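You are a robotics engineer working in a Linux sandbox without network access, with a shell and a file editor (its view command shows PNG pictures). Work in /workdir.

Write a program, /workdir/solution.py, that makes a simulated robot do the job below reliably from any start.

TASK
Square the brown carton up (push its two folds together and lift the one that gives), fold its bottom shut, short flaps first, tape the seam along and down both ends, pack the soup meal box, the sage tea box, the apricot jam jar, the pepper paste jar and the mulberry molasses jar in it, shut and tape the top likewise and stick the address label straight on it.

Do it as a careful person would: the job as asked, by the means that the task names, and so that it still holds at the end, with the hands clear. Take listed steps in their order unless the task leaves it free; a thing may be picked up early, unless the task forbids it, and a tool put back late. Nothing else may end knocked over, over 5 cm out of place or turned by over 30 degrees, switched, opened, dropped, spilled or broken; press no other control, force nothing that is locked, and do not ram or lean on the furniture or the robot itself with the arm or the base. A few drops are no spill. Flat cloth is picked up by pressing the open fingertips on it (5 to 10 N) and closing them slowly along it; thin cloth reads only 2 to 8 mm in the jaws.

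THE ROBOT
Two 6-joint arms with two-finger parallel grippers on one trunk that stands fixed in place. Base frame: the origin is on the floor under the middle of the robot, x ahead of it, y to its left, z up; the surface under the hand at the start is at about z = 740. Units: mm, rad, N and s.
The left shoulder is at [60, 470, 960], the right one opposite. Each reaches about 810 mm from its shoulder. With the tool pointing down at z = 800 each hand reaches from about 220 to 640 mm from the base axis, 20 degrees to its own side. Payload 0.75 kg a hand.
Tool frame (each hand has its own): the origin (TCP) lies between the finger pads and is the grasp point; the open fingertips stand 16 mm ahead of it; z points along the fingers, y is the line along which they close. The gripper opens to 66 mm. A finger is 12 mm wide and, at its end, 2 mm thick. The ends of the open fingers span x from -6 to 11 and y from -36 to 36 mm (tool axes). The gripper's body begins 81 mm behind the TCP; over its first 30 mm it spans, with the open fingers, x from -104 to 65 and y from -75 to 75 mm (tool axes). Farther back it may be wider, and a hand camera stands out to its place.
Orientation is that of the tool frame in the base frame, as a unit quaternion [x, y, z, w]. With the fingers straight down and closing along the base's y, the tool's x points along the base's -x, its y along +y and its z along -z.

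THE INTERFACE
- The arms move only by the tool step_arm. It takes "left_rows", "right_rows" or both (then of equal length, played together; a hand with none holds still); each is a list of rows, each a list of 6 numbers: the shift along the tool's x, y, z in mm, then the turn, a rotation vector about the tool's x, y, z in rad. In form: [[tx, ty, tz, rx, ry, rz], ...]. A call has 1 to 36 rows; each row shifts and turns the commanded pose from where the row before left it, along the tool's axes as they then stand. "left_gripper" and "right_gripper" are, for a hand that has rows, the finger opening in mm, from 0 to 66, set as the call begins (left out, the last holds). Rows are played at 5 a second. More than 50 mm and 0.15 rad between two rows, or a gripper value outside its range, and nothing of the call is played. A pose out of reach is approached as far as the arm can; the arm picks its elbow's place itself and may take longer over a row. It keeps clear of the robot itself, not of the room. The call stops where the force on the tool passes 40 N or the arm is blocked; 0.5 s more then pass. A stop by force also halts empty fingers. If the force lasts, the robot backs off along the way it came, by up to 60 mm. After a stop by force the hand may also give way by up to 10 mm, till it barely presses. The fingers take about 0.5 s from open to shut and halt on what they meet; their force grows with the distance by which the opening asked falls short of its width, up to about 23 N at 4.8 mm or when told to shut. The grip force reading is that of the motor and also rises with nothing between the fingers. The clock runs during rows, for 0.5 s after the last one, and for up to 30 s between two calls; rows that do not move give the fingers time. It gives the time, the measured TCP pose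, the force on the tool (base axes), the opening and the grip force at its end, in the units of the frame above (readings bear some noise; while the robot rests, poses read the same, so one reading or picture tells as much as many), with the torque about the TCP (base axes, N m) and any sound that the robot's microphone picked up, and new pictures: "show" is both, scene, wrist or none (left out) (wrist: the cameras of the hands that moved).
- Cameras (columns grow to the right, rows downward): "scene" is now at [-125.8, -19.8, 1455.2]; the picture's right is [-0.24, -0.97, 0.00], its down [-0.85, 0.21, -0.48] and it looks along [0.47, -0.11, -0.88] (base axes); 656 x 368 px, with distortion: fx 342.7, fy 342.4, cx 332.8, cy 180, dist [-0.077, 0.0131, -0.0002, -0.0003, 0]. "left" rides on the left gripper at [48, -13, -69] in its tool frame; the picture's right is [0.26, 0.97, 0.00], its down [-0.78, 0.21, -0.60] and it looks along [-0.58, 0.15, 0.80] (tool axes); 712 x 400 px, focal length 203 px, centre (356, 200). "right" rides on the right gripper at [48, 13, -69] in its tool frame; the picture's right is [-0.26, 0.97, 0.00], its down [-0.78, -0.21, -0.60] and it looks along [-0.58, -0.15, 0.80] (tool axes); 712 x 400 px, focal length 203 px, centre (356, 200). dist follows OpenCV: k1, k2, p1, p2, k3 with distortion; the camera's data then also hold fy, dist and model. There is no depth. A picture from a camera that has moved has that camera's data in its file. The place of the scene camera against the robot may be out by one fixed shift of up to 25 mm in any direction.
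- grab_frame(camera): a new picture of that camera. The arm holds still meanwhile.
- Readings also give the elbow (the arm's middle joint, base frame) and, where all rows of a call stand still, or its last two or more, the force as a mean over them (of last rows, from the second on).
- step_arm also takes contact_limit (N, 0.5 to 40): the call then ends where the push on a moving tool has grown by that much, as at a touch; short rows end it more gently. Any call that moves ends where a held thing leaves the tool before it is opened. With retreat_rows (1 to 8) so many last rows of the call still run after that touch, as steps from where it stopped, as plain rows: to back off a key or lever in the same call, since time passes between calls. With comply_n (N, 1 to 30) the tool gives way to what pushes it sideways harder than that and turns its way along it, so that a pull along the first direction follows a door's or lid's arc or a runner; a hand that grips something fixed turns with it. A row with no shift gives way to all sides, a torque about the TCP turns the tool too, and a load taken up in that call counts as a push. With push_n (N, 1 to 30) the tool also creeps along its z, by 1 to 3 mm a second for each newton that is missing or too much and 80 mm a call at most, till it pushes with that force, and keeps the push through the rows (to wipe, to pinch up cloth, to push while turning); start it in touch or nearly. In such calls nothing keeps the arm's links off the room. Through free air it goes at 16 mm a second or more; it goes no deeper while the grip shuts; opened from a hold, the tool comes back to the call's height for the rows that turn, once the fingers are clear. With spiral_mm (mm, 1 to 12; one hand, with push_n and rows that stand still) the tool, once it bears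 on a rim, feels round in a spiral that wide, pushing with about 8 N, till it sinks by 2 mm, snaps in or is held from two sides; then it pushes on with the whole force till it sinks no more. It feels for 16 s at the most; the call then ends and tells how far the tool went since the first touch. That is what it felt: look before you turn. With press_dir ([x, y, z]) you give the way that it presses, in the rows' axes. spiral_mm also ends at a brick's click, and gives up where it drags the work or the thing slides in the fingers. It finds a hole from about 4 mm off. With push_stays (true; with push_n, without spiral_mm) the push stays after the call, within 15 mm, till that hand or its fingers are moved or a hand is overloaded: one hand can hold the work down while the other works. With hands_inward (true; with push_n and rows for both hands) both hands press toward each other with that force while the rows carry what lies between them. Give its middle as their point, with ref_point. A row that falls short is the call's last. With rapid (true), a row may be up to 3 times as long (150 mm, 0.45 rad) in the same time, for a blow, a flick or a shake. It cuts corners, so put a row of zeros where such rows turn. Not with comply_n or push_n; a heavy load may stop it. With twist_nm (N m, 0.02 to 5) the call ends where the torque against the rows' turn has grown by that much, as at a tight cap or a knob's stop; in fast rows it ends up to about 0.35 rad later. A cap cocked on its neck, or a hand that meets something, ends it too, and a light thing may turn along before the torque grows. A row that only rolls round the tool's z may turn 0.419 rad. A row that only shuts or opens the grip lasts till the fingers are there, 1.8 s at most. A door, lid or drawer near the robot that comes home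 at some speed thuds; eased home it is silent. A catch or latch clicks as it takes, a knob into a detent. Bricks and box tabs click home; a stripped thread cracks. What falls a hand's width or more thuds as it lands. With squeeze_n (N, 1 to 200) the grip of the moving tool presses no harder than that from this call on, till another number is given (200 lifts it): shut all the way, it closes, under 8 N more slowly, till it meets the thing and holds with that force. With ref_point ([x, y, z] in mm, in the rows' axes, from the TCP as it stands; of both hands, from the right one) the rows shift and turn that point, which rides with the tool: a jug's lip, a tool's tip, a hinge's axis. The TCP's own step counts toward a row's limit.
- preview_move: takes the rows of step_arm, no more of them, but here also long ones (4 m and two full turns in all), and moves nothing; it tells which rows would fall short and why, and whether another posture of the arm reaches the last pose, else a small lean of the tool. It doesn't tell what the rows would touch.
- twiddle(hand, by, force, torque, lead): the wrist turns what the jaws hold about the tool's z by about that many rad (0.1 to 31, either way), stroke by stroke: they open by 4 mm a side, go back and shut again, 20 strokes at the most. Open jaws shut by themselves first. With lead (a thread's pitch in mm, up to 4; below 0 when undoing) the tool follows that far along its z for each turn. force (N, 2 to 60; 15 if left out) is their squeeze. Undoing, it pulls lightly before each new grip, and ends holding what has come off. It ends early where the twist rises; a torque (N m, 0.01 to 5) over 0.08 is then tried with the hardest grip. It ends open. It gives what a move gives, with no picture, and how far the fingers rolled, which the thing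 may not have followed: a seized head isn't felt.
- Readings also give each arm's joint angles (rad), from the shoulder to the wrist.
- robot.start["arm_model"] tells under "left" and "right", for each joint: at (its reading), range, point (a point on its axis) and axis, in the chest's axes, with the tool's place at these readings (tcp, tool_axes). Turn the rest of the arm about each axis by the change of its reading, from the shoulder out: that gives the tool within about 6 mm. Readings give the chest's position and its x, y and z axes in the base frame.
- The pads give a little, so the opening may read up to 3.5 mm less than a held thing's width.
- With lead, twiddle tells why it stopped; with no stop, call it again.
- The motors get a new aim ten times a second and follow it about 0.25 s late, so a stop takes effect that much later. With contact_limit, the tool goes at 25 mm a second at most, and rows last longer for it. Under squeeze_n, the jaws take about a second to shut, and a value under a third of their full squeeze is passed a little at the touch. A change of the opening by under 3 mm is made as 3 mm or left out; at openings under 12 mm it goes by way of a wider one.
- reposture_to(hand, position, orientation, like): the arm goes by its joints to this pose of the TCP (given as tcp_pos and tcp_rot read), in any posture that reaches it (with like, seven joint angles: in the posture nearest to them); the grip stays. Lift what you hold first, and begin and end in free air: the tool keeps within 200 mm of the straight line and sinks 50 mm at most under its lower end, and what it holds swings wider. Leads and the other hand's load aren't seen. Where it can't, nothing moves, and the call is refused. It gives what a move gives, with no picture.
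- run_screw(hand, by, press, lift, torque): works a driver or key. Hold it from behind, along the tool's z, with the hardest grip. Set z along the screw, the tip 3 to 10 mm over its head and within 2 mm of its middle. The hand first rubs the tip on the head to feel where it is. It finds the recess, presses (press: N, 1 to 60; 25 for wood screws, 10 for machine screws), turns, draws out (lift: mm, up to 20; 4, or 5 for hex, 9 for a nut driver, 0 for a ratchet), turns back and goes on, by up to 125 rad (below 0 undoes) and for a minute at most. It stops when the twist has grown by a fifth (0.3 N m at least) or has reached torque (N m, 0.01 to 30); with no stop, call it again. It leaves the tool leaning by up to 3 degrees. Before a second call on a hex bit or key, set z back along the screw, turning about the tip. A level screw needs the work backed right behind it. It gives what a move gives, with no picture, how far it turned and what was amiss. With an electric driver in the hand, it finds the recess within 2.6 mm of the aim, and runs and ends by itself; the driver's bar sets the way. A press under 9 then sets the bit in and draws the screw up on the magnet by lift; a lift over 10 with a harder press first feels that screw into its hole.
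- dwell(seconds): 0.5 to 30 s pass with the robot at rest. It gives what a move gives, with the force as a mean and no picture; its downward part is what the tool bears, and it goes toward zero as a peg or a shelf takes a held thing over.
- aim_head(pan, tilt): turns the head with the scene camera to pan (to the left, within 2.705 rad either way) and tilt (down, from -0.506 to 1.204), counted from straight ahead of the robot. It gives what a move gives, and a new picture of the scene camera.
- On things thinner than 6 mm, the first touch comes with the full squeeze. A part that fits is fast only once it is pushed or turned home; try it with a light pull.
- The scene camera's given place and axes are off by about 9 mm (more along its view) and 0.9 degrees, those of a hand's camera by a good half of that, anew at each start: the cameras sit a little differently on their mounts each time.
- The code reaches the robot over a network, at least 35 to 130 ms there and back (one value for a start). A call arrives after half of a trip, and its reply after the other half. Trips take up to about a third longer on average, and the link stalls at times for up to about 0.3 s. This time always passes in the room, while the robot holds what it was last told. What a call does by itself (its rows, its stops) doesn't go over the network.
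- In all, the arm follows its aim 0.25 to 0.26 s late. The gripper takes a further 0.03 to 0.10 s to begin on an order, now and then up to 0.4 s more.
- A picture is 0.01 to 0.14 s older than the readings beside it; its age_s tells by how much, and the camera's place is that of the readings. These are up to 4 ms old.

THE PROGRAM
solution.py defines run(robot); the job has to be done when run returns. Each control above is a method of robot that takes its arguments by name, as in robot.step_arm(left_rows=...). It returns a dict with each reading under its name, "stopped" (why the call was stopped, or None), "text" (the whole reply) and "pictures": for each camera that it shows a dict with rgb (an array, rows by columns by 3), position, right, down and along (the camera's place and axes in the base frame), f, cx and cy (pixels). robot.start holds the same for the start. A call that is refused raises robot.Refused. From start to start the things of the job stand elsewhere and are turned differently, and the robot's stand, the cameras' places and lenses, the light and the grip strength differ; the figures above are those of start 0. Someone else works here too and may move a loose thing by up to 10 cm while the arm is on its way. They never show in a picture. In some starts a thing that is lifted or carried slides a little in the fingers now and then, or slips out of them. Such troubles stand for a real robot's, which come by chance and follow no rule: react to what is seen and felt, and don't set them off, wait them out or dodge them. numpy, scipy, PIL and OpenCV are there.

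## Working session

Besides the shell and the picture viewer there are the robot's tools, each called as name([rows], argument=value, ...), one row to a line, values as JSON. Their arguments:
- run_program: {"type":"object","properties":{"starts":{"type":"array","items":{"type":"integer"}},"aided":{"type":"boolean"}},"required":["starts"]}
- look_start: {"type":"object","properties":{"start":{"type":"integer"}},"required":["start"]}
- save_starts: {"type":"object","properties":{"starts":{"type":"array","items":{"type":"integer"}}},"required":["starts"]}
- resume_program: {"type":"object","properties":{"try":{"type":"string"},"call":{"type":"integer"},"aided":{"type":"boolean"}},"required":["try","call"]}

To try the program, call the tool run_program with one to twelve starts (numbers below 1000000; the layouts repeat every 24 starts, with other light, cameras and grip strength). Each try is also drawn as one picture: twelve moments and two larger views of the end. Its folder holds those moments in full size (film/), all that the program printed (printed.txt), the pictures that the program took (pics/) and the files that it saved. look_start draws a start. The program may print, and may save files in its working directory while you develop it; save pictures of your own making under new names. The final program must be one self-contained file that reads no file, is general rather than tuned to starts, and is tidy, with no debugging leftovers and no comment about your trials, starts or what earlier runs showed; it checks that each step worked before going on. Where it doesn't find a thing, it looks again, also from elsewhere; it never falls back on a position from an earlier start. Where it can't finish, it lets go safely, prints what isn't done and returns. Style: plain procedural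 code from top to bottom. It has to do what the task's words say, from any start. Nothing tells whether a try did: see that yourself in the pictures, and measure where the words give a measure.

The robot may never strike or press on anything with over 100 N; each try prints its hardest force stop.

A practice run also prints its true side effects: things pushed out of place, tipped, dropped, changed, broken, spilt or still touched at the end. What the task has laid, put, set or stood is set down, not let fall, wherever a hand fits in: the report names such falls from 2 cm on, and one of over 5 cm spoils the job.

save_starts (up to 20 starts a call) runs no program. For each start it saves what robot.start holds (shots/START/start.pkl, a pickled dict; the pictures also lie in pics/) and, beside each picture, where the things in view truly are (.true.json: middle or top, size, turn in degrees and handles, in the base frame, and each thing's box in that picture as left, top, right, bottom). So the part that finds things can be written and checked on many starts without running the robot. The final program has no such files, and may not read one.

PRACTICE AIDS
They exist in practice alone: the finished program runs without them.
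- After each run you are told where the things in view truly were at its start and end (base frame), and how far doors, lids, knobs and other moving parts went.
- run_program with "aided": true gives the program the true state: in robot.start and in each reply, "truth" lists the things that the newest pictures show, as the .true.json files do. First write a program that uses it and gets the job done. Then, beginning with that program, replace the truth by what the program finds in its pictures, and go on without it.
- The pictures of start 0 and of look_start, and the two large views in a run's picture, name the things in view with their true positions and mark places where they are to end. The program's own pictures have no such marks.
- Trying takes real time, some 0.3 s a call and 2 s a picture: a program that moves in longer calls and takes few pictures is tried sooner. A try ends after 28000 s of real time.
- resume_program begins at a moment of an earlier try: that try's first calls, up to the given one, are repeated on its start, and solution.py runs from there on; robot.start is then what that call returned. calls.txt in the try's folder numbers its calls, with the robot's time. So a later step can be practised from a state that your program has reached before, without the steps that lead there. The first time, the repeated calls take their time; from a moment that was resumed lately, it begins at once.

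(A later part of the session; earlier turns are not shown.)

```bash
cd /workdir && cat src/f_close.py src/g_tape.py src/h_pack.py
```

```text
# ---------------------------------------------------------------- folding the flaps

NEAR, LEFT, FAR, RIGHT = range(4)
SPREAD = vec(-55, -55, -55, -55)


def flap_aim(hand, rim, side, angle, radius, axes, off=6, force=0, shift=(0, 0, 0), tip=TIP):
    """A hand's aim with a fingertip off a flap's outer face, this far from the hinge, pushing inward."""
    frame, outward, up = rot_z(state.carton[2]), rot_z(180 - 90 * side)[:, 0], vec(0, 0, 1)
    hinge = rim * up + (112 * outward - 3.5 * up if side in (LEFT, RIGHT) else 77 * outward)
    normal = cos(angle) * outward + sin(angle) * up
    point = hinge + radius * (cos(angle) * up - sin(angle) * outward) + off * normal + shift
    return pressing(hand, tip_at(placed(point, *state.carton), frame @ axes, tip), -force * frame @ normal, tip)


def spread_flaps():
    """Bend the top flaps outward, pair by pair, to make room for the hand."""
    _, angles = locate_carton(TOP_RIM, loose=10)
    for sides, last, force in (({'left': LEFT, 'right': RIGHT}, -102, 3), ({'left': NEAR, 'right': FAR}, -90, 6)):
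        def aim(hand, angle, push=0, height=0):
            return raised(flap_aim(hand, TOP_RIM, sides[hand], angle, 56, facing(-90 * SIDE[hand], 28), -4, -push), height)

        def both(*stages, **options):
            move({hand: [aim(hand, *stage) for stage in stages] for hand in SIDE}, **options)

        first = max(angles[side] for side in sides.values()) + 20
        for hand in SIDE:
            travel(hand, aim(hand, first, 0, 70))
            set_grip(hand, 0)
        both((first,), step=15); look()
        both((first - 15,), *((angle, force) for angle in np.linspace(first - 30, last, 8)), step=9); look()
        both((-70,), (-45,), (-20,), (0, 0, 70), step=15)
    park('left', 'right')
    locate_carton(TOP_RIM, SPREAD, loose=10)


def fold_short_flaps(rim, angles):
    """Fold the short flaps with one finger each, and with the other fingers the near flap, which pins them."""
    def on_short(hand, part, off=6, force=0, x=-48, roll=0, width=66):
        side, s = LEFT if hand == 'left' else RIGHT, SIDE[hand]
        radius = 58 - 22 * part + 0.7 * max(0, off - 8)
        return flap_aim(hand, rim, side, angles[side] + part * (95 - angles[side]), radius,
                        facing(-90 * s, 60 + roll / 12, -s * roll), off, force, (x, 0, 0), (0, s * width / 2, 16))

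    def on_near(hand, angle, roll, force=0, off=5):
        s = SIDE[hand]
        return flap_aim(hand, rim, NEAR, angle, 59, facing(-90 * s, 60 + roll / 12, -s * roll), off, force,
                        (0, 76 * s, 0), (0, -23 * s, 16))

    def both(aim, *stages, **options):
        if move({hand: [aim(hand, *stage) for stage in stages] for hand in SIDE}, **options):
            raise Trouble('the short flaps do not go down')

    for hand in SIDE:
        travel(hand, raised(on_short(hand, 0, 45), 40))
        set_grip(hand, 66)
    both(on_short, (0, 45), (0, 8), *((part, 6, 5) for part in np.linspace(0.1, 1, 10)), step=9); look()
    both(on_short, *((1, 5, 4, x, roll, 46) for x, roll in ((-47, 15), (-47, 45), (-46, 70), (-44, 90))), grip=46); look()
    both(on_near, (45, 62, 1), (53, 40, 1.5), step=6); look()
    both(on_near, (65, 22, 2), (80, 4, 3), (90, -4, 5), step=6); look()
    call('dwell', seconds=5)
    both(on_near, (75, 5), (55, 5), (45, 5, 0, 20), step=10)
    move({hand: raised(backed(state.aim[hand], 70), 30) for hand in SIDE}, step=15)
    park('left', 'right')


def bend_long_flaps(rim, hands, angles, last, force, seconds=0):
    """Push the near flap inward with the left hand, the far one with the right, and keep them there a while."""
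    def aim(hand, part, off=6, push=0):
        side = NEAR if hand == 'left' else FAR
        angle = angles[side] + part * (last - angles[side])
        radius = np.interp(angle, (30, 90), (60, 48)) + 0.6 * max(0, off - 8)
        yaw = 90 * side + np.interp(angle, (-50, 0), (-61, -50))
        return flap_aim(hand, rim, side, angle, radius, facing(yaw, 48), off, push)

    def push(*stages, **options):
        if move({hand: [aim(hand, *stage) for stage in stages] for hand in hands}, **options):
            raise Trouble('the long flaps do not go down')

    for hand in hands:
        travel(hand, raised(aim(hand, 0, 35), 50))
        set_grip(hand, 0)
    push((0, 35), (0, 8), step=12)
    push(*((part, 6, force) for part in np.linspace(0.1, 1, 9)), step=9); look()
    if seconds:
        call('dwell', seconds=seconds)
    push((0.75,), (0.5,), (0.3, 25), step=12)
    move({hand: raised(state.aim[hand], 50) for hand in hands})
    park(*hands)


def hold_pose(rim, angle=90, off=6, radius=30):
    """The left hand's pose with its fingertips on the near flap."""
    return flap_aim('left', rim, NEAR, angle, radius, facing(-38, 50), off, shift=(0, 45, 0), tip=(0, 20, 16))


def hold_shut(rim, angle):
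    """Press the near flap down from this angle with the left hand, which also keeps the carton in place."""
    travel('left', backed(hold_pose(rim, angle, 25), 70))
    set_grip('left', 40)
    go('left', hold_pose(rim, angle, 25), step=15)
    hold = hold_pose(rim)
    go('left', [pressing('left', hold_pose(rim, a), vec(0, 0, -2)) for a in np.linspace(angle, 90, 5)]
       + [pressing('left', hold, vec(0, 0, -18))], step=5)
    return hold


def lift_off(hold):
    go('left', [raised(hold, 10), backed(raised(hold, 25), 70)], step=15)
    park('left')


def fold_shut(rim):
    """Fold the short flaps and then the long ones, which spring back half way."""
    angles = OPEN
    if rim == TOP_RIM:
        _, angles = locate_carton(rim, SPREAD, loose=10)
        bend_long_flaps(rim, SIDE, angles, 7, 2)
        angles = angles * (0, 1, 0, 1) - (14, 0, 20, 0)
    _, angles = locate_carton(rim, angles, loose=6)
    fold_short_flaps(rim, angles)
    _, angles = locate_carton(rim, vec(45, 88, angles[FAR], 88))
    hold = hold_shut(rim, angles[NEAR])
    bend_long_flaps(rim, ['right'], angles, 92, 6, 30)
    lift_off(hold)
    locate_carton(rim, vec(52, 90, 52, 90))


# ---------------------------------------------------------------- taping

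# The gun's frame lies in the middle of its handle: x points to its head, z along the roller's axle.
ROLLER = vec(232, -33.5, 0)
GUN_WEIGHT = 2.9


def gun_arc(place):
    """Poses that raise the lying gun's handle till the gun, turning between the fingers, hangs on its head."""
    return [(placed(vec(8 + 235 * (1 - cos(angle)), 0, TABLE + 28 + 235 * sin(angle)), *place),
             facing(place[2], 15 + 20 * angle / 90)) for angle in range(0, 96, 5)]


def take_gun():
    for _ in range(5):
        was = state.places['tape gun']
        travel('right', backed(gun_arc(was)[0], 130))
        set_grip('right', 66)
        place = find_gun(look('right'))
        if place is None:
            park('right')
            place = next((place for place in map(find_gun, views_from_elsewhere()) if place is not None), was)
        note_place('tape gun', place)
        if np.linalg.norm(place[:2] - was[:2]) > 20:
            continue
        arc = gun_arc(place)
        go('right', backed(arc[0], 40), step=20)
        settle('right')
        go('right', arc[0], step=8)
        set_grip('right', 0)
        if 17 < opening('right') < 28:
            state.load['right'] = GUN_WEIGHT, (0, 0, 0)
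            go('right', arc[1:], step=15)
            nudge('right', (0, 0, 150), step=20)
            del state.things['tape gun']
            return
        set_grip('right', 66)
        go('right', backed(arc[0], 130))
    raise Trouble('the tape gun cannot be picked up')


def measure_gun():
    """Note how the gun sits between the fingers: the middle of its handle and its axes, in the tool."""
    def seat(x, z, pitch, lean):
        return vec(x, 0, z), rot_y(pitch - 90) @ rot_z(lean)

    def model(figures):
        middle, axes = seat(*figures)
        return [(view, position + (middle + faces @ axes.T) @ tool.T, colour) for faces, colour in parts]

    parts = ((prism(circle(55, -24), 48) + vec(126, 24.5, 0), TAPE), (prism(circle(36, -26), 2) + vec(126, 24.5, 0), RED),
             (prism(oblong((-50, 60), (-10.5, 10.5), -14), 28), RED))
    go('right', (vec(380, -480, 1200), facing(0, 16)), step=25, turn=0.06)
    view, (position, tool) = look('right'), pose_now('right')
    figures, share = max((fit(model, (-10, 0, pitch, 0), (2.5, 6, 6, 2), (14, 7, 4, 3)) for pitch in (10, 17, 24)),
                         key=lambda result: result[1])
    if share < 0.25:
        raise Trouble('the tape gun is not in the hand as it should be')
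    state.gun = seat(*figures[:3], 0)
    state.load['right'] = GUN_WEIGHT, state.gun[0] + state.gun[1] @ vec(115, 10, 0)


def gun_aim(rim, along, height, lean, across=0, give=0, force=(0, 0)):
    """The right hand's aim that has the roller at a place by the seam, pushing to the right and up with a force.

    along counts from the carton's middle to the right, and the handle leans that way. Under load the gun
    leans by up to 8 degrees more or less than the hand: that is give.
    """
    frame, (middle, axes) = rot_z(state.carton[2]), state.gun
    turned = rot_x(-give)
    roller = turned @ (middle + axes @ ROLLER)
    tool = frame @ rot_x(lean) @ rot_y(90) @ (turned @ axes).T
    pose = tip_at(placed(vec(across, -along, rim + height), *state.carton), tool, roller)
    return pressing('right', pose, frame @ vec(0, -force[0], force[1]), roller)


def lead_gun(rim, hold, *stages, step=6):
    """Move the gun while the left hand, at hold, presses the carton down and bears the push on its ends."""
    pushes = [stage[5][0] if len(stage) > 5 else 0 for stage in stages]
    state.sounds = ''
    stop = move({'right': [gun_aim(rim, *stage) for stage in stages],
                 'left': [pressing('left', hold, rot_z(state.carton[2]) @ vec(0, 0.7 * push, -18)) for push in pushes]},
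                step=step, turn=0.04)
    if stop:
        raise Trouble('the tape gun has run into something')
    return state.sounds


def tape_seam(rim):
    _, angles = locate_carton(rim, vec(52, 88, 52, 88))
    hold = hold_shut(rim, angles[NEAR])
    locate_carton(rim, vec(90, 90, 52, 90))
    lead_gun(rim, hold, (150, 110, 30, 25), (-100, 100, 35, 25), (-150, 70, 35, 10), (-150, 0, 22, 6), (-142, -42, 11, 4), step=22)
    lead_gun(rim, hold, (-125, -42, 8, 4, 6, (5.5, 0)))
    lead_gun(rim, hold, (-125, -4, 12, 5, 6, (5.5, 0)))
    lead_gun(rim, hold, (-134, 4, 16, 6, 2), (-134, 35, 22, 12), (-130, 76, 26, 24), (-98, 76, 26, 24),
             *((-98, 14 + 76 * cos(a), 26, 82 - 76 * sin(a)) for a in (52, 65, 78, 90)))
    lead_gun(rim, hold, (-98, 15, 26, 4, 5, (0, -7)))
    lead_gun(rim, hold, (0, 15, 26, 3, 6, (1.5, -7)), (104, 15, 44, 3, 6, (1.5, -7)))
    middle = hold_pose(rim, radius=90, off=9)
    go('left', [raised(hold, 12), raised(middle, 12), middle], step=8)
    hold = middle
    lead_gun(rim, hold, (104, 15, 44, 3, 6, (0, -7)))
    lead_gun(rim, hold, (108, 20, 48, 0, 2), (142, 14, 55), (140, -15, 55))
    lead_gun(rim, hold, (125, -15, 55, -2, -6, (-5.5, 0)))
    lead_gun(rim, hold, (125, -35, 55, -4, -6, (-7, 0)))
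    for depth in (-50,) if rim == BOTTOM_RIM else (-42, -46, -50, -54):
        lead_gun(rim, hold, (125, depth, 55, -4, -6, (-7, 0)))
    for lean in (47, 42, 38, 34):
        if 'snap' in lead_gun(rim, hold, (125, depth, lean, -4, -6, (-6, 0))):
            break
    lead_gun(rim, hold, (150, -50, lean, 0, -3), (200, 80, 25), step=15)
    lift_off(hold)


def put_gun_back():
    """Stand the gun on its head where it lay and lower its handle."""
    place = state.places['tape gun']
    arc = gun_arc(place)[::-1]
    go('right', [raised(arc[0], 130), raised(arc[0], 30)], step=25, turn=0.06)
    go('right', arc, step=12)
    state.load['right'] = NO_LOAD
    set_grip('right', 66)
    go('right', backed(arc[-1], 120))
    note_place('tape gun', place)
    park('right')


def end_view(hand, rim):
    """A picture of the end wall on a hand's side."""
    s = SIDE[hand]
    target = placed(vec(0, 113 * s, rim - 30), *state.carton)
    poses = [looking(hand, target + vec(x, y * s, z), target, vec(0, 0, 1) + vec(0, -s, 0))
             for z in (110, 150, 200) for y in (150, 120) for x in (-30, -70)]
    pose = next(pose for pose in poses if reachable(hand, [pose]) and clearance(hull(pose)) > 15)
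    travel(hand, pose)
    set_grip(hand, 66)
    view = look(hand)
    park(hand)
    return view


# ---------------------------------------------------------------- packing

FLOOR = TABLE + 7
# Where each of the goods goes down into the carton, where it is set down, and the yaw of the hand.
STOWAGE = {'soup meal box': ((0, -45), (0, -64, FLOOR), -90), 'sage tea box': ((0, -45), (0, -64, FLOOR + 28), -90),
           'apricot jam jar': ((0, 55), (0, 80, FLOOR), 90), 'pepper paste jar': ((28, 20), (40, 23, FLOOR), 0),
           'mulberry molasses jar': ((-29, 20), (-30, 22, FLOOR), 180)}


def push_carton(hand, y, flaps):
    """Slide the carton along the table with two fingertips on its end wall."""
    s, start = SIDE[hand], state.carton

    def aim(part, off=0, force=0):
        place = start + part * (vec(start[0], y, 0) - start)
        pose = tip_at(placed(vec(0, s * (113 + off), TABLE + 55), *place), facing(place[2] - 90 * s, 70))
        return pressing(hand, pose, vec(0, -s * force, 0))

    travel(hand, raised(aim(0, 95), 40))
    set_grip(hand, 66)
    go(hand, [aim(0, 60), aim(0, 10)], step=15)
    go(hand, [aim(part, 0, 2) for part in np.linspace(0, 1, 6)], step=8)
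    go(hand, [aim(1, 60), raised(aim(1, 95), 40)], step=15)
    state.carton = vec(start[0], y, 0)
    note_carton(TOP_RIM + 40, 70)
    park(hand)
    locate_carton(TOP_RIM, flaps, loose=10)


def pack(name):
    """Put one of the goods into the open carton."""
    entry, (x, y, floor), yaw = STOWAGE[name]
    for _ in range(4):
        pitch = pick_up('left', name, [packing_pitch(name)])
        if pitch is None:
            raise Trouble(f'the {name} is out of reach')

        def held(x, y, floor):
            return holding_pose(name, *placed(vec(x, y, floor), *state.carton), state.carton[2] + yaw, pitch)

        if carry('left', name, held(entry[0], entry[1] + 15, TOP_RIM)):
            break
        find_again(name)
    else:
        raise Trouble(f'the {name} keeps slipping from the fingers')
    go('left', held(*entry, TOP_RIM + 8), step=15)
    settle('left'); look()
    go('left', [held(*entry, floor + 18), held(x, y, floor + 16)], step=8); look()
    go('left', held(x, y, floor - 3), step=4, contact_limit=8); look()
    state.load['left'] = NO_LOAD
    set_grip('left', 62)
    go('left', [raised(state.aim['left'], 40), held(entry[0], entry[1] + 15, TOP_RIM + 50)], step=15)
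    del state.things[name]
    park('left')
    locate_carton(TOP_RIM, SPREAD, loose=10)
```

```bash
cd /workdir && cat src/c_survey.py src/d_goods.py
```

```text
# ---------------------------------------------------------------- survey and calibration

# The flat carton about the middle of its lower long wall; its folds lie at y = 110 and y = -260.
FLAT = np.concatenate([prism(oblong((-127.5, 127.5), (-108, 111), TABLE + 1), 3.5),
                       prism(oblong((-127.5, 127.5), (-261, -42), TABLE + 9.5), 3.5),
                       [oblong((-124, 124), (-42, 111), TABLE + 9) + np.outer((3, 3, -2.5, -2.5), (0, 0, 1))],
                       [oblong((-124, 124), (-261, -108), TABLE + 4) + np.outer((3.5, 3.5, -3, -3), (0, 0, 1))]])
# The red parts of the lying tape gun about the middle of its handle.
GUN = np.concatenate([prism(oblong((-64, 65), (-12.5, 8.5), TABLE + 16), 27.5),
                      prism(circle(36, TABLE + 52.5) + vec(126, 25, 0), 3)])
LABEL = np.array([oblong((-57.5, 57.5), (-38.5, 38.5), TABLE + 75)])
LID = prism(circle(26, TABLE + 50), 11)
GOODS = {'soup meal box': (52, 85, 28), 'sage tea box': (50, 80, 26), 'apricot jam jar': (52, 52, 61),
         'pepper paste jar': (52, 52, 61), 'mulberry molasses jar': (52, 52, 61)}
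BOXES, JARS = list(GOODS)[:2], list(GOODS)[2:]


def shape_of(name):
    """The faces and the colour by which a thing is measured."""
    if name in JARS:
        return LID, GOLD
    if name in GOODS:
        width, length, height = GOODS[name]
        box = prism(oblong((-width / 2, width / 2), (-length / 2, length / 2), TABLE), height)
        return box, SAGE if 'tea' in name else CREAM
    return {'flat carton': (FLAT, CARD), 'tape gun': (GUN, RED), 'label': (LABEL, PAPER)}[name]


def measure(view, name, guess):
    """x, y and yaw of a thing that is roughly at guess; None if its outline is not there."""
    faces, colour = shape_of(name)
    place, share = fit(lambda f: [(view, placed(faces, *f), colour)], guess, (12, 12, 0.1 if name in JARS else 8),
                       (5, 4, 3) if view.shot.name == 'scene' and name in GOODS else (14, 7, 3))
    return place if share > 0.3 else None


def find_flat_carton(view):
    places, rgb = plan(view, TABLE + 8)
    (x, y, yaw), score = best_place(places, shows(rgb, CARD), (254, 372), range(-60, 61, 5))
    return measure(view, 'flat carton', (x - 75 * sin(yaw), y + 75 * cos(yaw), yaw)) if score > 0.4 else None


def find_gun(view):
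    places, rgb = plan(view, TABLE + 40)
    guess, score = best_place(places, shows(rgb, RED), (130, 26), range(-60, 61, 5))
    return measure(view, 'tape gun', guess) if score > 0.4 else None


def find_label(view):
    places, rgb = plan(view, TABLE + 75, (560, 80), (160, 300))
    paper = cv2.morphologyEx(np.uint8(shows(rgb, PAPER)), cv2.MORPH_CLOSE, np.ones((7, 7)))
    guess, score = best_place(places, paper - 1.0 * shows(rgb, BLACK), (114, 76), range(-60, 61, 5))
    return measure(view, 'label', guess) if score > 0.7 else None


def find_leaflet(view):
    """The room behind the foot of the stand-up leaflet."""
    places, rgb = plan(view, TABLE, (720, -130), (190, 600))
    paper = cv2.morphologyEx(np.uint8(shows(rgb, PAPER)), cv2.MORPH_CLOSE, np.ones((9, 25))) > 0
    foot = paper[10:] & ~paper[:-10] & np.roll(paper, -30, 0)[10:]
    (x, y, yaw), _ = best_place(places[10:], foot, (20, 280), range(-40, 41, 4))
    return block((x + 60 * cos(yaw), y + 60 * sin(yaw)), yaw, (70, 165), TABLE + 230)


def find_table(view):
    """The x of the table's front edge and the y of its left edge."""
    places, rgb = plan(view, TABLE, (300, -100), (150, 350))
    front = places[np.argmax(shows(rgb, GREEN).mean(1) > 0.25), 0, 0]
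    places, rgb = plan(view, TABLE, (460, 490), (120, 130))
    green = np.median(rgb[..., 1] / (rgb[..., 0] + 1), axis=0)
    return front, places[0, 3 + np.argmax(green[:-6] - green[6:]), 1]


def find_good(view, name, near=None, but=()):
    """x, y and yaw of a box, or of any jar, that stands on the table outside the blocks in but; or None."""
    size = GOODS[name]
    level = TABLE + (size[2] - 2 if name in JARS else size[2] / 2 + 4)
    places, rgb = plan(view, level, *([(450, 120), (220, 320)] if near is None else [near[:2], (140, 140)]))
    if name in JARS:
        worth = 1.0 * shows(rgb, GOLD)
    else:
        sage = shows(rgb, SAGE)
        by_sage = cv2.blur(np.float32(sage), (23, 23)) > 0.07
        worth = 1.0 * (sage | shows(rgb, CREAM) | shows(rgb, WHITE)) * (by_sage if 'tea' in name else ~by_sage)
    worth[places[..., 0] < state.table_front + 10] = 0
    for thing in but:
        worth[beside(places, thing) < 0] = 0
    guess, score = best_place(places, worth, size[:2], [0] if name in JARS else range(-90, 90, 10))
    return measure(view, name, guess) if score > 0.35 else None


def jar_tint(view, place):
    """How much redder and yellower than grey the filling of a jar is."""
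    toward = heading(view.position[:2] - place[:2])
    spots = [[vec(*place[:2], TABLE + z) + 25 * rot_z(toward + a)[:, 0] for a in range(-60, 61, 8)] for z in range(8, 44, 3)]
    red, green, blue = colours(view, project(view, np.array(spots))).reshape(-1, 3).T
    tints = np.column_stack([red - green, green - blue]) / (red + green + blue + 20)[:, None]
    return tints[np.argsort(tints @ vec(1, -0.6))[-15:]].mean(0)


def note_place(name, place):
    """Enter where a thing stands, and the room that it takes."""
    state.places[name] = x, y, yaw = place = vec(*place)
    if name in GOODS:
        state.things[name] = block(place, yaw, vec(*GOODS[name][:2]) / 2, TABLE + GOODS[name][2])
    else:
        middle, half, top = {'flat carton': ((0, -75), (128, 187), 14), 'tape gun': ((90, 17), (155, 63), 58),
                             'label': ((15, 0), (72, 60), 76)}[name]
        state.things[name] = block(placed(vec(*middle, 0), x, y, yaw), yaw, half, TABLE + top)


def views_from_elsewhere():
    """A picture from the head, and then more from other places for as long as they are asked for."""
    yield look()
    for pan, tilt in ((0.1, 0.9), (-0.55, 0.9), (-0.25, 0.93)):
        call('aim_head', pan=pan, tilt=tilt)
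        yield look()
    for hand, y in (('left', 250), ('left', 20), ('right', -450)):
        travel(hand, looking(hand, vec(340, y + 60 * SIDE[hand], 1060), vec(460, y, TABLE), vec(1, 0, 0)))
        view = look(hand)
        park(hand)
        yield view


def find_anywhere(name, finder):
    """Look from one place after another till a thing is found."""
    for view in views_from_elsewhere():
        place = finder(view)
        if place is not None:
            note_place(name, place)
            return place
    raise Trouble(f'the {name} is nowhere to be seen')


def survey():
    """Find the carton, the gun, the label and the goods."""
    finders = {'flat carton': find_flat_carton, 'tape gun': find_gun, 'label': find_label}
    for view in views_from_elsewhere():
        if 'leaflet' not in state.things:
            state.things['leaflet'] = find_leaflet(view)
            state.table_front, state.table_left = find_table(view)
        for name in [*finders, *JARS, 'sage tea box', 'soup meal box']:
            if name not in state.places:
                known = [thing for other, thing in state.things.items() if other != 'unknown']
                place = finders[name](view) if name in finders else find_good(view, name, but=known)
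                if place is not None:
                    note_place(name, place)
        missing = [name for name in [*finders, *GOODS] if name not in state.places]
        if not missing:
            break
    else:
        raise Trouble(f'the {missing[0]} is nowhere to be seen')
    del state.things['unknown']
    jars = sorted((state.places[name] for name in JARS), key=lambda place: jar_tint(view, place)[0])
    jars[1:] = sorted(jars[1:], key=lambda place: heading(jar_tint(view, place)))
    for name, place in zip(reversed(JARS), jars):
        note_place(name, place)


def viewpoints(hand, target, count):
    """Postures that show the target to a hand's camera and differ as much as they can."""
    choices = []
    for x, y, z, up in itertools.product(range(230, 500, 60), range(-560, 261, 80), (930, 1000, 1070), range(0, 360, 45)):
        distance = np.linalg.norm(vec(x, y, z) - target)
        if distance < min(2 * (z - TABLE), 420 + 40 * SIDE[hand]):
            pose = looking(hand, vec(x, y, z), target, rot_z(up)[:, 0])
            joints, points = inverse(hand, pose), hull(pose)
            if (joint_room(joints) > 0.25 and joints[4] > 0.4 and abs(joints[3]) < 1.5
                    and points[:, 2].min() > TABLE + 140 and 150 < points[:, 0].min() and points[:, 0].max() < 560):
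                choices.append(joints)
    chosen = choices[:1]
    while len(chosen) < count:
        gaps = np.linalg.norm((np.array(choices)[:, None] - chosen) * vec(2, 2, 2, 1.5, 2, 0.7), axis=2)
        chosen.append(choices[gaps.min(1).argmax()])
    return sorted(chosen, key=lambda joints: joints[5])


def calibrate():
    """Work out how the arms' readings and the cameras' given places are off, from views of the flat carton."""
    for view in views_from_elsewhere():
        place = find_flat_carton(view)
        if place is not None:
            break
    else:
        raise Trouble('the carton is nowhere to be seen')
    shots = [view.shot]
    for hand in SIDE:
        for joints in viewpoints(hand, placed(vec(0, -75, TABLE), *place), 7):
            travel(hand, forward(hand, joints))
            shots.append(look(hand).shot)
        park(hand)
    share = fit_errors(shots, place)
    for hand in SIDE:
        state.aim[hand] = pose_now(hand)
    return share


def fit_errors(shots, place):
    """Adjust the joints' zeros and the cameras' mounts till all pictures show the flat carton in one place."""
    def model(figures):
        state.errors = dict(zip(('scene', 'left', 'right'), np.split(figures[3:], (7, 19))))
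        return [(camera(shot), placed(FLAT, *figures[:3]), CARD) for shot in shots]

    arm = (0.02, 0.015, 0.015, 0.05, 0.035, 0.035, 4, 4, 5, 0.006, 0.006, 0.006)
    figures, share = fit(model, (*place, *np.zeros(31)), (25, 25, 3, 10, 10, 12, 0.01, 0.01, 0.01, 0.015, *arm, *arm),
                         (36, 20, 10, 5, 3, 3))
    model(figures)
    return share


# ---------------------------------------------------------------- picking and placing

PITCHES = 0, 10, 20, 30, 40, -10, -20
PACKING_ROOM = block((350, -22), 0, (140, 175), TABLE + 150)  # what the open carton takes up while it is packed


def holding_pose(name, x, y, floor, yaw, pitch):
    """The hand's pose round one of the goods that stands at x, y on a floor."""
    return vec(x, y, floor + (50 if name in JARS else 25 + 16 * (cos(pitch) - 1) + 6 * abs(sin(pitch)))), facing(yaw, pitch)


def merit(hand, name, pose):
    """How much room the open hand has on its way in to a pose; negative if it cannot get there."""
    way = [backed(pose, by) for by in (0, 30, 60, 100)]
    if not reachable(hand, way + [raised(pose, 120)]):
        return -100
    joints = inverse(hand, pose)
    return min(22, *(clearance(hull(step), [name]) for step in way)) - 2 * abs(joints[3]) - abs(joints[5])


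def grasp_yaws(name):
    return range(-180, 180, 15) if name in JARS else state.places[name][2] + vec(-90, 90)


def best_grasp(hand, name, pitches):
    """The merit, yaw and pitch of the best way to take a thing."""
    return max((merit(hand, name, holding_pose(name, *state.places[name][:2], TABLE, yaw, pitch)) - 0.15 * abs(pitch - pitches[0]),
                yaw, pitch) for pitch in pitches for yaw in grasp_yaws(name))


def packing_pitch(name):
    return 5 if name in JARS else 20


def packing_merit(name, x, y, yaw):
    """The merit of taking one of the goods from a place when the open carton stands ready for it."""
    pose = holding_pose(name, x, y, TABLE, yaw, packing_pitch(name))
    return min(merit('left', name, pose), gap(hull(pose), PACKING_ROOM))


def other_things(name):
    return [thing for other, thing in state.things.items() if other != name]


def find_again(name):
    """Look all over the table for one of the goods that is not where it was."""
    park('left', 'right')
    for view in views_from_elsewhere():
        place = find_good(view, name, but=other_things(name))
        if place is not None:
            return note_place(name, place)
    raise Trouble(f'the {name} is nowhere to be seen')


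def is_holding(hand, name):
    return abs(opening(hand) - GOODS[name][0] + 1) < 5


def pick_up(hand, name, pitches):
    """Take one of the goods off the table; tells the pitch at which it is held, or None if it cannot be had."""
    for _ in range(5):
        worth, yaw, pitch = best_grasp(hand, name, pitches)
        if worth < -5:
            return None
        was = state.places[name]
        travel(hand, backed(holding_pose(name, *was[:2], TABLE, yaw, pitch), 100))
        if opening(hand) < 64:
            set_grip(hand, 66)
        place = find_good(look(hand), name, was, other_things(name))
        if place is None:
            find_again(name)
            continue
        note_place(name, place)
        turn = 0 if name in JARS else wrap(place[2] - was[2], 180)
        pose = holding_pose(name, *place[:2], TABLE, yaw + turn, pitch)
        if np.linalg.norm(place[:2] - was[:2]) > 20 or abs(turn) > 15 or not reachable(hand, [pose], room=0.03):
            continue
        go(hand, backed(pose, 45), step=25)
        settle(hand)
        go(hand, backed(pose, 38), step=5)
        if not go(hand, pose, step=5, contact_limit=12):
            set_grip(hand, 0)
            if is_holding(hand, name):
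                state.load[hand] = 1.5 if name in JARS else 0.5, (0, 0, 0)
                return pitch
            set_grip(hand, 66)
        go(hand, backed(pose, 100), step=20)
    raise Trouble(f'the {name} cannot be picked up')


def carry(hand, name, pose):
    """Take what the hand holds to just above a pose, no higher than need be; tells if it is still held."""
    start, joints = pose_now(hand), joints_now(hand)
    load = circle(28, -50) if name in JARS else circle(48, -20)
    turn = wrap(heading(pose[1][:, 1]) - heading(start[1][:, 1]))
    for height, whole in itertools.product(range(30, 220, 15), (turn, turn - 360 * np.sign(turn))):
        way = [(vec(*(start[0] + part * (pose[0] - start[0]))[:2], start[0][2] + height), rot_z(part * whole) @ start[1])
               for part in np.linspace(0, 1, 25)]
        way[-1] = way[-1][0], pose[1]
        if (way[-1][0][2] > pose[0][2] + 25 and reachable(hand, way, joints, 0.03)
                and min(clearance(np.vstack([hull(step, 52), step[0] + load]), [name]) for step in way) > 10):
            go(hand, way, step=25)
            return is_holding(hand, name)
    raise Trouble(f'there is no way to carry the {name}')


def set_down(hand, pose):
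    """Lower what the hand holds to a pose, let go and withdraw."""
    go(hand, raised(pose, 24), step=15)
    settle(hand)
    go(hand, raised(pose, 16), step=4)
    go(hand, raised(pose, -2), step=4, contact_limit=8)
    state.load[hand] = NO_LOAD
    set_grip(hand, 62)
    go(hand, raised(state.aim[hand], 75), step=15)


def parking_place(hand, name, pitch, xs, ys):
    """x, y and the hand's yaw at a place, far left if it can be, where one of the goods is easy to put and to take."""
    things = other_things(name) + [block(state.places[box], state.places[box][2], (62, 15), 0)
                                   for box in BOXES if box != name and box in state.things]
    width, length, _ = GOODS[name]
    ring = np.array([(x * length / 2, y * width / 2, 0) for x in (-1, -0.5, 0, 0.5, 1) for y in (-1, 0, 1)])
    best = -5, *state.places[name][:2], heading(pose_now(hand)[1][:, 1]) - 90
    for x, y in sorted(itertools.product(xs, ys), key=lambda spot: -SIDE[hand] * spot[1] - 0.3 * spot[0]):
        for yaw in (-90, -60, -30, 0, -120, 30, -150, 60, 180, 90) if x > state.table_front + 55 else ():
            if min(beside(placed(ring, x, y, yaw), thing).min() for thing in things) > 14:
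                pose = holding_pose(name, x, y, TABLE, yaw, pitch)
                later = packing_merit(name, x, y, yaw) if hand == 'left' else merit('left', name, pose) + 10
                best = max(best, (min(merit(hand, name, pose), max(later, 0)), x, y, yaw))
        if best[0] > 13:
            break
    return best[1:]


def shift_good(hand, name):
    """Move one of the goods out of the way: the left hand to the left, the right hand to where the left can take it."""
    pitch = pick_up(hand, name, PITCHES)
    if pitch is not None:
        area = ((range(260, 581, 20), np.arange(state.table_left - 62, 212, -15)) if hand == 'left'
                else (range(280, 461, 20), range(-40, 101, 20)))
        x, y, yaw = parking_place(hand, name, pitch, *area)
        pose = holding_pose(name, x, y, TABLE, yaw, pitch)
        if carry(hand, name, pose):
            set_down(hand, pose)
            note_place(name, (x, y, yaw + 90))
        else:
            find_again(name)


def shift_any(names):
    """Move whichever of these goods is easiest to get at."""
    worth, name = max((best_grasp('left', name, PITCHES)[0], name) for name in names)
    if worth > -3:
        shift_good('left', name)
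    else:
        park('left')
        shift_good('right', name)
        park('right')


def hemmed_in(name):
    """One of the goods that is hard to take or, if it cannot be moved itself, its two nearest neighbours."""
    if best_grasp('left', name, PITCHES)[0] > -3:
        return [name]
    return sorted((other for other in GOODS if other in state.things),
                  key=lambda other: np.linalg.norm((state.places[other] - state.places[name])[:2]))[1:3] or [name]


def clear_goods():
    """Move the goods out of the way of the work on the carton, to where the left hand can take them."""
    for _ in range(12):
        astray = [name for name in GOODS if state.places[name][1] < 208]
        hemmed = [name for name in GOODS if max(packing_merit(name, *state.places[name][:2], yaw) for yaw in grasp_yaws(name)) < 2]
        if not astray + hemmed:
            break
        shift_any(astray or hemmed_in(hemmed[0]))
    if astray:
        raise Trouble('the goods cannot be moved out of the way')
    park('left')
```

```bash
cd /workdir && cat src/b_see.py src/i_label.py; cat lg ck; cat solution.py; df -h /workdir | tail -1; du -sh runs
```

```text
# ---------------------------------------------------------------- cameras

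TABLE_COLOUR = vec(120, 145, 110)
EDGE_LOSS = 0.5  # pixels by which a thing's colour ends inside its shaded edge


def camera(shot):
    """A picture with its camera's true place, by the calibration in force."""
    if shot.name == 'scene':
        errors = state.errors['scene']
        position, axes, zoom = shot.position + errors[:3], matrix_of(errors[3:6]) @ shot.axes, 1 + errors[6]
    else:
        errors = state.errors[shot.name]
        read, true = forward(shot.name, shot.joints), forward(shot.name, shot.joints + errors[:6])
        position = true[0] + true[1] @ (read[1].T @ (shot.position - read[0]) + errors[6:9])
        axes, zoom = true[1] @ matrix_of(errors[9:]) @ read[1].T @ shot.axes, 1
    return SimpleNamespace(shot=shot, position=position, axes=axes, focal=shot.focal * zoom)


def look(name='scene'):
    """Take a picture, with its colours brought to a standard light."""
    if name != 'scene':
        call('dwell', seconds=0.5)
    data = call('grab_frame', camera=name)['pictures'][name]
    view = camera(SimpleNamespace(
        name=name, rgb=cv2.GaussianBlur(np.float32(data['rgb']), (0, 0), 0.7),
        joints=None if name == 'scene' else joint_readings(name),
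        position=vec(*data['position']), axes=np.column_stack([data['right'], data['down'], data['along']]),
        focal=vec(data['f'], data.get('fy', data['f'])), centre=vec(data['cx'], data['cy']),
        lens=data.get('dist', (0, 0))[:2]))
    if name not in state.gains:
        state.gains[name] = np.float32(TABLE_COLOUR / table_colour(view))
    view.shot.rgb *= state.gains[name]
    return view


def table_colour(view):
    spots = np.stack(np.meshgrid(range(300, 620, 8), range(-650, 330, 8), [TABLE]), -1)[:, :, 0]
    rgb = colours(view, project(view, spots)).reshape(-1, 3)
    rgb = rgb[rgb[:, 1] > 0.55 * np.percentile(rgb[:, 1], 90)]
    green = rgb[:, 1] / (rgb[:, 0] + 1)
    return np.median(rgb[green > np.percentile(green, 90) - 0.1], axis=0)


def bulge(view, flat):
    square = np.minimum((flat ** 2).sum(-1, keepdims=True), 3)
    return 1 + square * (view.shot.lens[0] + square * view.shot.lens[1])


def project(view, points):
    local = (points - view.position) @ view.axes
    flat = local[..., :2] / np.maximum(local[..., 2:], 5)
    return flat * bulge(view, flat) * view.focal + view.shot.centre


def on_level(view, pixels, height):
    """Where the rays through these pixels meet a level plane."""
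    flat = seen = (pixels - view.shot.centre) / view.focal
    for _ in range(8):
        flat = seen / bulge(view, flat)
    rays = flat @ view.axes[:, :2].T + view.axes[:, 2]
    return view.position + rays * (height - view.position[2]) / np.minimum(rays[..., 2:], -1e-3)


def colours(view, pixels):
    """The colours at a two-dimensional array of pixels; black outside the picture."""
    return cv2.remap(view.shot.rgb, np.float32(pixels - 0.5), None, cv2.INTER_LINEAR)


def looking(hand, eye, target, up):
    """The pose that has a hand's camera at eye and shows the target beyond the fingertips."""
    s = SIDE[hand]
    along = unit(vec(-0.38, 0.10 * s, 0.92))
    right = unit(np.cross(vec(-0.78, 0.21 * s, -0.60), along))
    ahead = unit(target - eye)
    across = unit(np.cross(up, ahead))
    axes = np.column_stack([across, np.cross(ahead, across), ahead]) @ np.vstack([right, np.cross(along, right), along])
    return eye - axes @ vec(48, -13 * s, -69), axes


# ---------------------------------------------------------------- finding things

def paint(red=(-1, 1), blue=(-1, 1), bright=(0, 9999), contrast=(1, 1, 1)):
    """A class of colours, and the blend of channels in which it stands out from the table."""
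    return SimpleNamespace(low=vec(red[0], blue[0], bright[0]), high=vec(red[1], blue[1], bright[1]),
                           contrast=vec(*contrast))


CARD = paint((0.015, 0.10), (-0.175, -0.06), (130, 700), (1, -0.83, 0))
GOLD = paint((0, 0.10), (-0.4, -0.18), contrast=(1, 0, -1.1))
RED = paint((0.21, 1), contrast=(1, -0.83, 0))
TAPE = paint((0.09, 0.2), (-0.4, -0.12), contrast=(1, -0.83, 0))
CREAM = paint((-0.03, 0.025), (-0.125, -0.055), (280, 9999), (1, -0.83, 0))
SAGE = paint((-0.12, -0.02), (-0.4, -0.125), contrast=(0, 0.76, -1))
WHITE = paint((-0.045, 0.02), (-0.075, 0.05), (470, 9999))
PAPER = paint((-0.05, 0.03), (-0.06, 0.05), (430, 9999))
BLACK = paint((-0.05, 0.04), (-0.05, 0.08), (0, 330))
GREEN = paint((-0.1, -0.045), (-0.125, -0.05), (200, 700))


def shows(rgb, colour):
    total = rgb.sum(-1)
    tint = np.stack([(rgb[..., 0] - rgb[..., 1]) / (total + 20), (rgb[..., 2] - rgb[..., 1]) / (total + 20), total], -1)
    return ((tint >= colour.low) & (tint <= colour.high)).all(-1)


def plan(view, height, middle=(450, -130), reach=(300, 680)):
    """The picture as a map of a level plane, 2 mm to a cell: the cells' places and their colours."""
    x, y = (np.arange(m - r, m + r + 1, 2) for m, r in zip(middle, reach))
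    places = np.stack(np.meshgrid(x, y, [height], indexing='ij'), -1)[:, :, 0]
    return places, colours(view, project(view, places))


def best_place(places, worth, size, yaws):
    """Where an oblong covers the most worth and has the least around it: (x, y, yaw) and the score."""
    radius = int(np.hypot(*size) / 4) + 6
    cells = 2.0 * np.stack(np.mgrid[-radius:radius + 1, -radius:radius + 1], -1)
    best = None, -np.inf
    for yaw in yaws:
        outside = (np.abs(cells @ rot_z(yaw)[:2, :2]) - vec(*size) / 2).max(-1)
        core, rim = outside < 0, (outside > 2) & (outside < 10)
        kernel = np.float32(core / core.sum() - 0.5 * rim / rim.sum())
        score = cv2.filter2D(np.float32(worth), -1, kernel, borderType=cv2.BORDER_CONSTANT)
        cell = np.unravel_index(score.argmax(), score.shape)
        if score[cell] > best[1]:
            best = vec(*places[cell][:2], yaw), score[cell]
    return best


def oblong(x, y, z):
    """A level face from the spans of x and y."""
    return np.array([(x[0], y[0], z), (x[1], y[0], z), (x[1], y[1], z), (x[0], y[1], z)], float)


def prism(base, height):
    """The faces of an upright solid over a convex ring of points."""
    up, ring = vec(0, 0, height), np.vstack([base, base[:1]])
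    sides = [(a, b, b + up, a + up) for a, b in itertools.pairwise(ring)]
    return np.array(sides + [ring[[0, k, k + 1, k + 2]] + up for k in range(1, len(base) - 1, 2)])


def circle(radius, z):
    return np.array([(radius * cos(a), radius * sin(a), z) for a in range(0, 360, 20)])


def placed(faces, x, y, yaw=0):
    return faces @ rot_z(yaw).T + vec(x, y, 0)


def silhouette(view, faces, scale=1):
    cover = np.zeros(scale * np.array(view.shot.rgb.shape[:2]), np.uint8)
    for face in project(view, faces):
        cv2.fillConvexPoly(cover, np.int32(np.clip(scale * face, -20000, 20000)), 1)
    return cover


def outline(view, faces):
    """Points on the outline that these faces have in a picture, as blends of their corners."""
    corners, cover = faces.reshape(-1, 3), silhouette(view, faces, 4)
    blends, ways = [], []
    for a in range(len(corners)):
        b = a + 1 if a % 4 < 3 else a - 3
        count = max(1, int(np.linalg.norm(corners[b] - corners[a]) / 8))
        for part in (np.arange(count) + 0.5) / count:
            blends.append(np.bincount([a, b], [1 - part, part], len(corners)))
            ways.append(corners[b] - corners[a])
    blends = np.array(blends)
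    points = blends @ corners
    pixels = project(view, points)
    normals = unit(project(view, points + 0.01 * np.array(ways)) - pixels + 1e-9)[:, ::-1] * vec(1, -1)
    sides = np.float32(4 * (pixels[:, None] + 0.6 * np.stack([normals, -normals], 1)))
    covered = np.int8(cv2.remap(cover, sides, None, cv2.INTER_NEAREST))
    outward = covered[:, 1] - covered[:, 0]
    keep = (outward != 0) & ((points - view.position) @ view.axes[:, 2] > 30)
    return blends[keep], pixels[keep], (normals * outward[:, None])[keep]


def find_edges(view, faces, colour, reach):
    """Look across an outline for where the thing's colour ends; what the robot hides is left out."""
    blends, pixels, outward = outline(view, faces)
    if not len(pixels):
        return SimpleNamespace(blends=blends, pixels=pixels, outward=outward, in_sight=0)
    steps = np.arange(-reach - 3, reach + 4)
    grid = pixels[:, None] + outward[:, None] * steps[:, None]
    rgb = np.mean([colours(view, grid + k * outward[:, None, ::-1] * vec(1, -1)) for k in (-1, 0, 1)], 0)
    level, inside, hidden = rgb @ colour.contrast, shows(rgb, colour), shows(rgb, BLACK) & (colour is not PAPER)
    drop = level[:, 2:-4] - level[:, 4:-2]
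    within, beyond = inside[:, :-6] | inside[:, 1:-5], ~(inside | hidden)[:, 6:]
    score = drop * within * beyond * (1 - 0.3 * np.abs(steps[3:-3]) / reach)
    rows, best = np.arange(len(pixels)), np.clip(score.argmax(1), 1, 2 * reach - 1)
    before, peak, after = (drop[rows, best + k] for k in (-1, 0, 1))
    offset = best - reach + np.clip(0.5 * (before - after) / np.minimum(before - 2 * peak + after, -1e-3), -1, 1)
    found = score[rows, best] > 4
    return SimpleNamespace(blends=blends[found], pixels=(pixels + outward * (offset[:, None] + EDGE_LOSS))[found],
                           outward=outward[found], in_sight=(found | ~hidden.any(1)).sum())


def fit(model, guess, spread, reaches):
    """Adjust a model's figures till its outlines lie on the pictures' edges.

    model(figures) gives a list of (view, faces, colour); spread tells how far each figure may be from
    its guess. The result is the figures and the share of the outlines in sight that lies on an edge.
    """
    figures, spread = vec(*guess), vec(*spread)
    for reach in reaches:
        edges = [find_edges(*part, reach) for part in model(figures)]

        def misses(trial):
            return np.concatenate([((project(view, edge.blends @ faces.reshape(-1, 3)) - edge.pixels) * edge.outward).sum(1)
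                                   for (view, faces, _), edge in zip(model(trial), edges)])

        for _ in range(2):
            miss = misses(figures)
            slopes = np.array([misses(figures + 1e-3 * step) - miss for step in np.diag(spread)]) * 1e3
            weighted = slopes / (1 + (4 * miss / reach) ** 2) / max(1, 0.2 * reach) ** 2
            figures = figures - spread * np.linalg.solve(weighted @ slopes.T + np.eye(len(spread)),
                                                         weighted @ miss + (figures - guess) / spread)
    return figures, (np.abs(misses(figures)) < 0.6 * reach).sum() / max(12, sum(edge.in_sight for edge in edges))


# ---------------------------------------------------------------- the label

LID_LEVEL = TOP_RIM + 4
# The label as it hangs from the fingers, about the middle of its held end.
HANGING = np.array([[(xa, -38.5, za), (xb, -38.5, zb), (xb, 38.5, zb), (xa, 38.5, za)]
                    for (xa, za), (xb, zb) in itertools.pairwise(((0, 0), (35, -14), (68, -33), (100, -54)))])


def label_goal():
    """Where the label belongs: lengthwise on the far half of the top."""
    return vec(*placed(vec(29, 0, 0), *state.carton)[:2], state.carton[2] - 90)


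def label_grip(place, height, askew, dip=0):
    """The left hand's pose at the near end of a label whose far end is where it would be if it lay flat at place."""
    frame = rot_z(place[2]) @ rot_y(dip)
    end = placed(vec(57 - np.sqrt(114 ** 2 - np.clip(height - LID_LEVEL, 0, 54) ** 2), 0, height), *place)
    return tip_at(end + 13 * frame[:, 0], frame @ facing(askew, 75, -90))


def take_label():
    """Pinch the end of the label that stands out from its feeder and peel it off; tells how askew it is held."""
    def way(place, askew):
        return [shifted(label_grip(place, TABLE + 76, askew), rot_z(place[2]) @ vec(-back, 0, up))
                for back, up in ((55, 70), (25, 0), (0, 0), (3, 20), (15, 45), (50, 140))]

    def room(askew):
        if not reachable('left', way(was, askew), posture, 0.06):
            return -100
        return min(8, *(clearance(hull(pose, 36), ['label']) for pose in way(was, askew))) + 0.01 * askew

    posture = vec(1.1, 0.8, 1.6, 1.2, -1, 0.7)
    for _ in range(4):
        was = find_anywhere('label', find_label)
        askew = max(range(-10, -66, -5), key=room)
        travel('left', way(was, askew)[0], posture)
        set_grip('left', 66)
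        place = find_label(look('left'))
        if place is not None and (np.abs(place - was) < (15, 15, 6)).all():
            _, before, at, *peel = way(place, askew)
            go('left', before, step=12, grip=36)
            settle('left')
            go('left', at, step=5)
            set_grip('left', 0)
            go('left', peel, step=5)
            return askew
        park('left')
    raise Trouble('the label cannot be taken')


def lay_label(askew):
    """Hold the label over its place, line it up by the right hand's camera and lower it; tells if it was in hand."""
    def model(figures):
        x, y, yaw, height, twist = figures
        return [(view, placed(HANGING @ rot_x(twist).T + vec(-43, 0, LID_LEVEL + height), x, y, yaw), PAPER)]

    short = next((by for by in range(0, 120, 20) if reachable(
        'left', [label_grip(label_goal() + vec(8, by - 8, -3), LID_LEVEL + 6, askew, 8)], room=0.03)), 120)
    if short:
        park('left')
        push_carton('right', state.carton[1] + short + 15, SHUT)
    goal = aim = label_goal()
    travel('left', label_grip(aim, LID_LEVEL + 120, askew))
    above = vec(*goal[:2], LID_LEVEL + 45)
    travel('right', looking('right', above + vec(0, -50, 190), above, vec(0, -1, 0)))
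    set_grip('right', 66)
    for _ in range(4):
        go('left', label_grip(aim, LID_LEVEL + 72, askew), step=6)
        settle('left')
        view = look('right')
        seen, share = max((fit(model, (*goal + vec(0, 0, turn), 76, -0.26 * askew), (15, 15, 10, 4, 4), (18, 9, 4, 3))
                           for turn in (0, -15, 15)), key=lambda result: result[1])
        print('hanging', seen[:3] - goal, seen[3:], share)
        if share < 0.4:
            return False
        aim = aim - (seen[:3] - goal)
        if (np.abs(seen[:3] - goal) < (4, 6, 2)).all():
            break
    go('left', [label_grip(aim, LID_LEVEL + height, askew, dip) for height, dip in ((54, 0), (40, 0), (25, 3), (15, 6), (6, 8))],
       step=3)
    return True


def press_label():
    """Dab the label down with the right hand, let the left one slip out from under it, and rub it all over."""
    def aim(along, height=0, force=0):
        pose = tip_at(placed(vec(along, 0, LID_LEVEL + height), *goal), facing(goal[2] + 180, 35))
        return pressing('right', pose, vec(0, 0, -force))

    def dab(*spots):
        go('right', [aim(along, *stage) for along in spots for stage in ((18,), (0,), (0, 8), (0, 8), (18,))][:-1], step=5)

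    goal = label_goal()
    travel('right', aim(45, 60))
    set_grip('right', 44)
    dab(45, 15, -15)
    pose, away = state.aim['left'], -rot_z(goal[2])[:, 0]
    go('left', raised(pose, 6), step=3, grip=14, wait=3)
    go('left', [shifted(pose, back * away + vec(0, 0, up)) for back, up in ((12, 8), (40, 12))], step=2)
    go('left', shifted(pose, 70 * away + vec(0, 0, 80)), step=15)
    go('right', aim(-15, 18), step=6)
    dab(-33, -49)
    hold = hold_shut(TOP_RIM, 90)
    for width, end in itertools.product((22, 58), (1, -1)):
        go('right', [raised(pose_now('right'), 15), aim(-10 * end, 18)], step=10, grip=width)
        go('right', [aim(-10 * end), aim(-10 * end, 0, 5), aim(56 * end, 0, 5)], step=5)
    go('right', raised(pose_now('right'), 70), step=10)
    lift_off(hold)
    park('right')


def stick_label():
    locate_carton(TOP_RIM, SHUT)
    for _ in range(3):
        if lay_label(take_label()):
            break
        park('right', 'left')
    else:
        raise Trouble('the label does not stay in the fingers')
    press_label()
    locate_carton(TOP_RIM, SHUT)
    view, goal = look(), label_goal()
    seen, share = fit(lambda f: [(view, placed(LABEL + vec(0, 0, LID_LEVEL - LABEL[0, 0, 2]), *f), PAPER)],
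                      goal, (12, 12, 8), (10, 6, 3))
    print('label', seen - goal, share)
    if share < 0.5 or (np.abs(seen - goal) > (15, 40, 7)).any():
        raise Trouble('the label does not sit straight on the top')
#!/bin/bash
# lg run [from-mark [to-mark]]: part of a run's log, lags joined to their lines
f=$(ls -d /workdir/runs/$1*|head -1)/log.txt
if [ -z "$2" ]; then cat $f; else sed -n "/== $2/,/== ${3:-zzzz}/p" $f; fi | sed -z 's/\n      lag/ lag/g; s/  */ /g; s/\[ /[/g; s/STOP stopped in row/STOP/g; s/ (\(left\|right\) hand): the force on the tool changed by as[a-z ]*/ touch /g; s/\n#[0-9]* [a-z_.<>]*look C/ => C/g' | grep -v "look$\|travel.swing\|set_grip\|settle" | sed 's/^\(#[0-9]*\) [a-z_]*\./\1 /' | sed "s/ [blr]W[0-9]*//g" | cut -c1-${W:-190}
#!/usr/bin/env python3
import sys,glob,pickle,re
for d in sorted(glob.glob('/workdir/runs/%s*'%sys.argv[1])):
    L=[l.split() for l in open(d+'/calls.txt') if l[0].isdigit()]; out=[]
    for name,n in re.findall(r'== (\w+): call (\d+)',open(d+'/log.txt').read()):
        t=pickle.load(open(d+'/st/%04d.pkl'%int(n),'rb'))['t']
        out.append('%s %s'%(name,min(L,key=lambda l:abs(float(l[1])-t))[0]))
    print(d[-12:],' | '.join(out))
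import sys; sys.path.insert(0,'/workdir/dev')
from harness import *
def run(robot):
    begin(robot); steps(*JOB())
/dev/vda        252G  3.5G   78G   5% /
2.1G	runs
```

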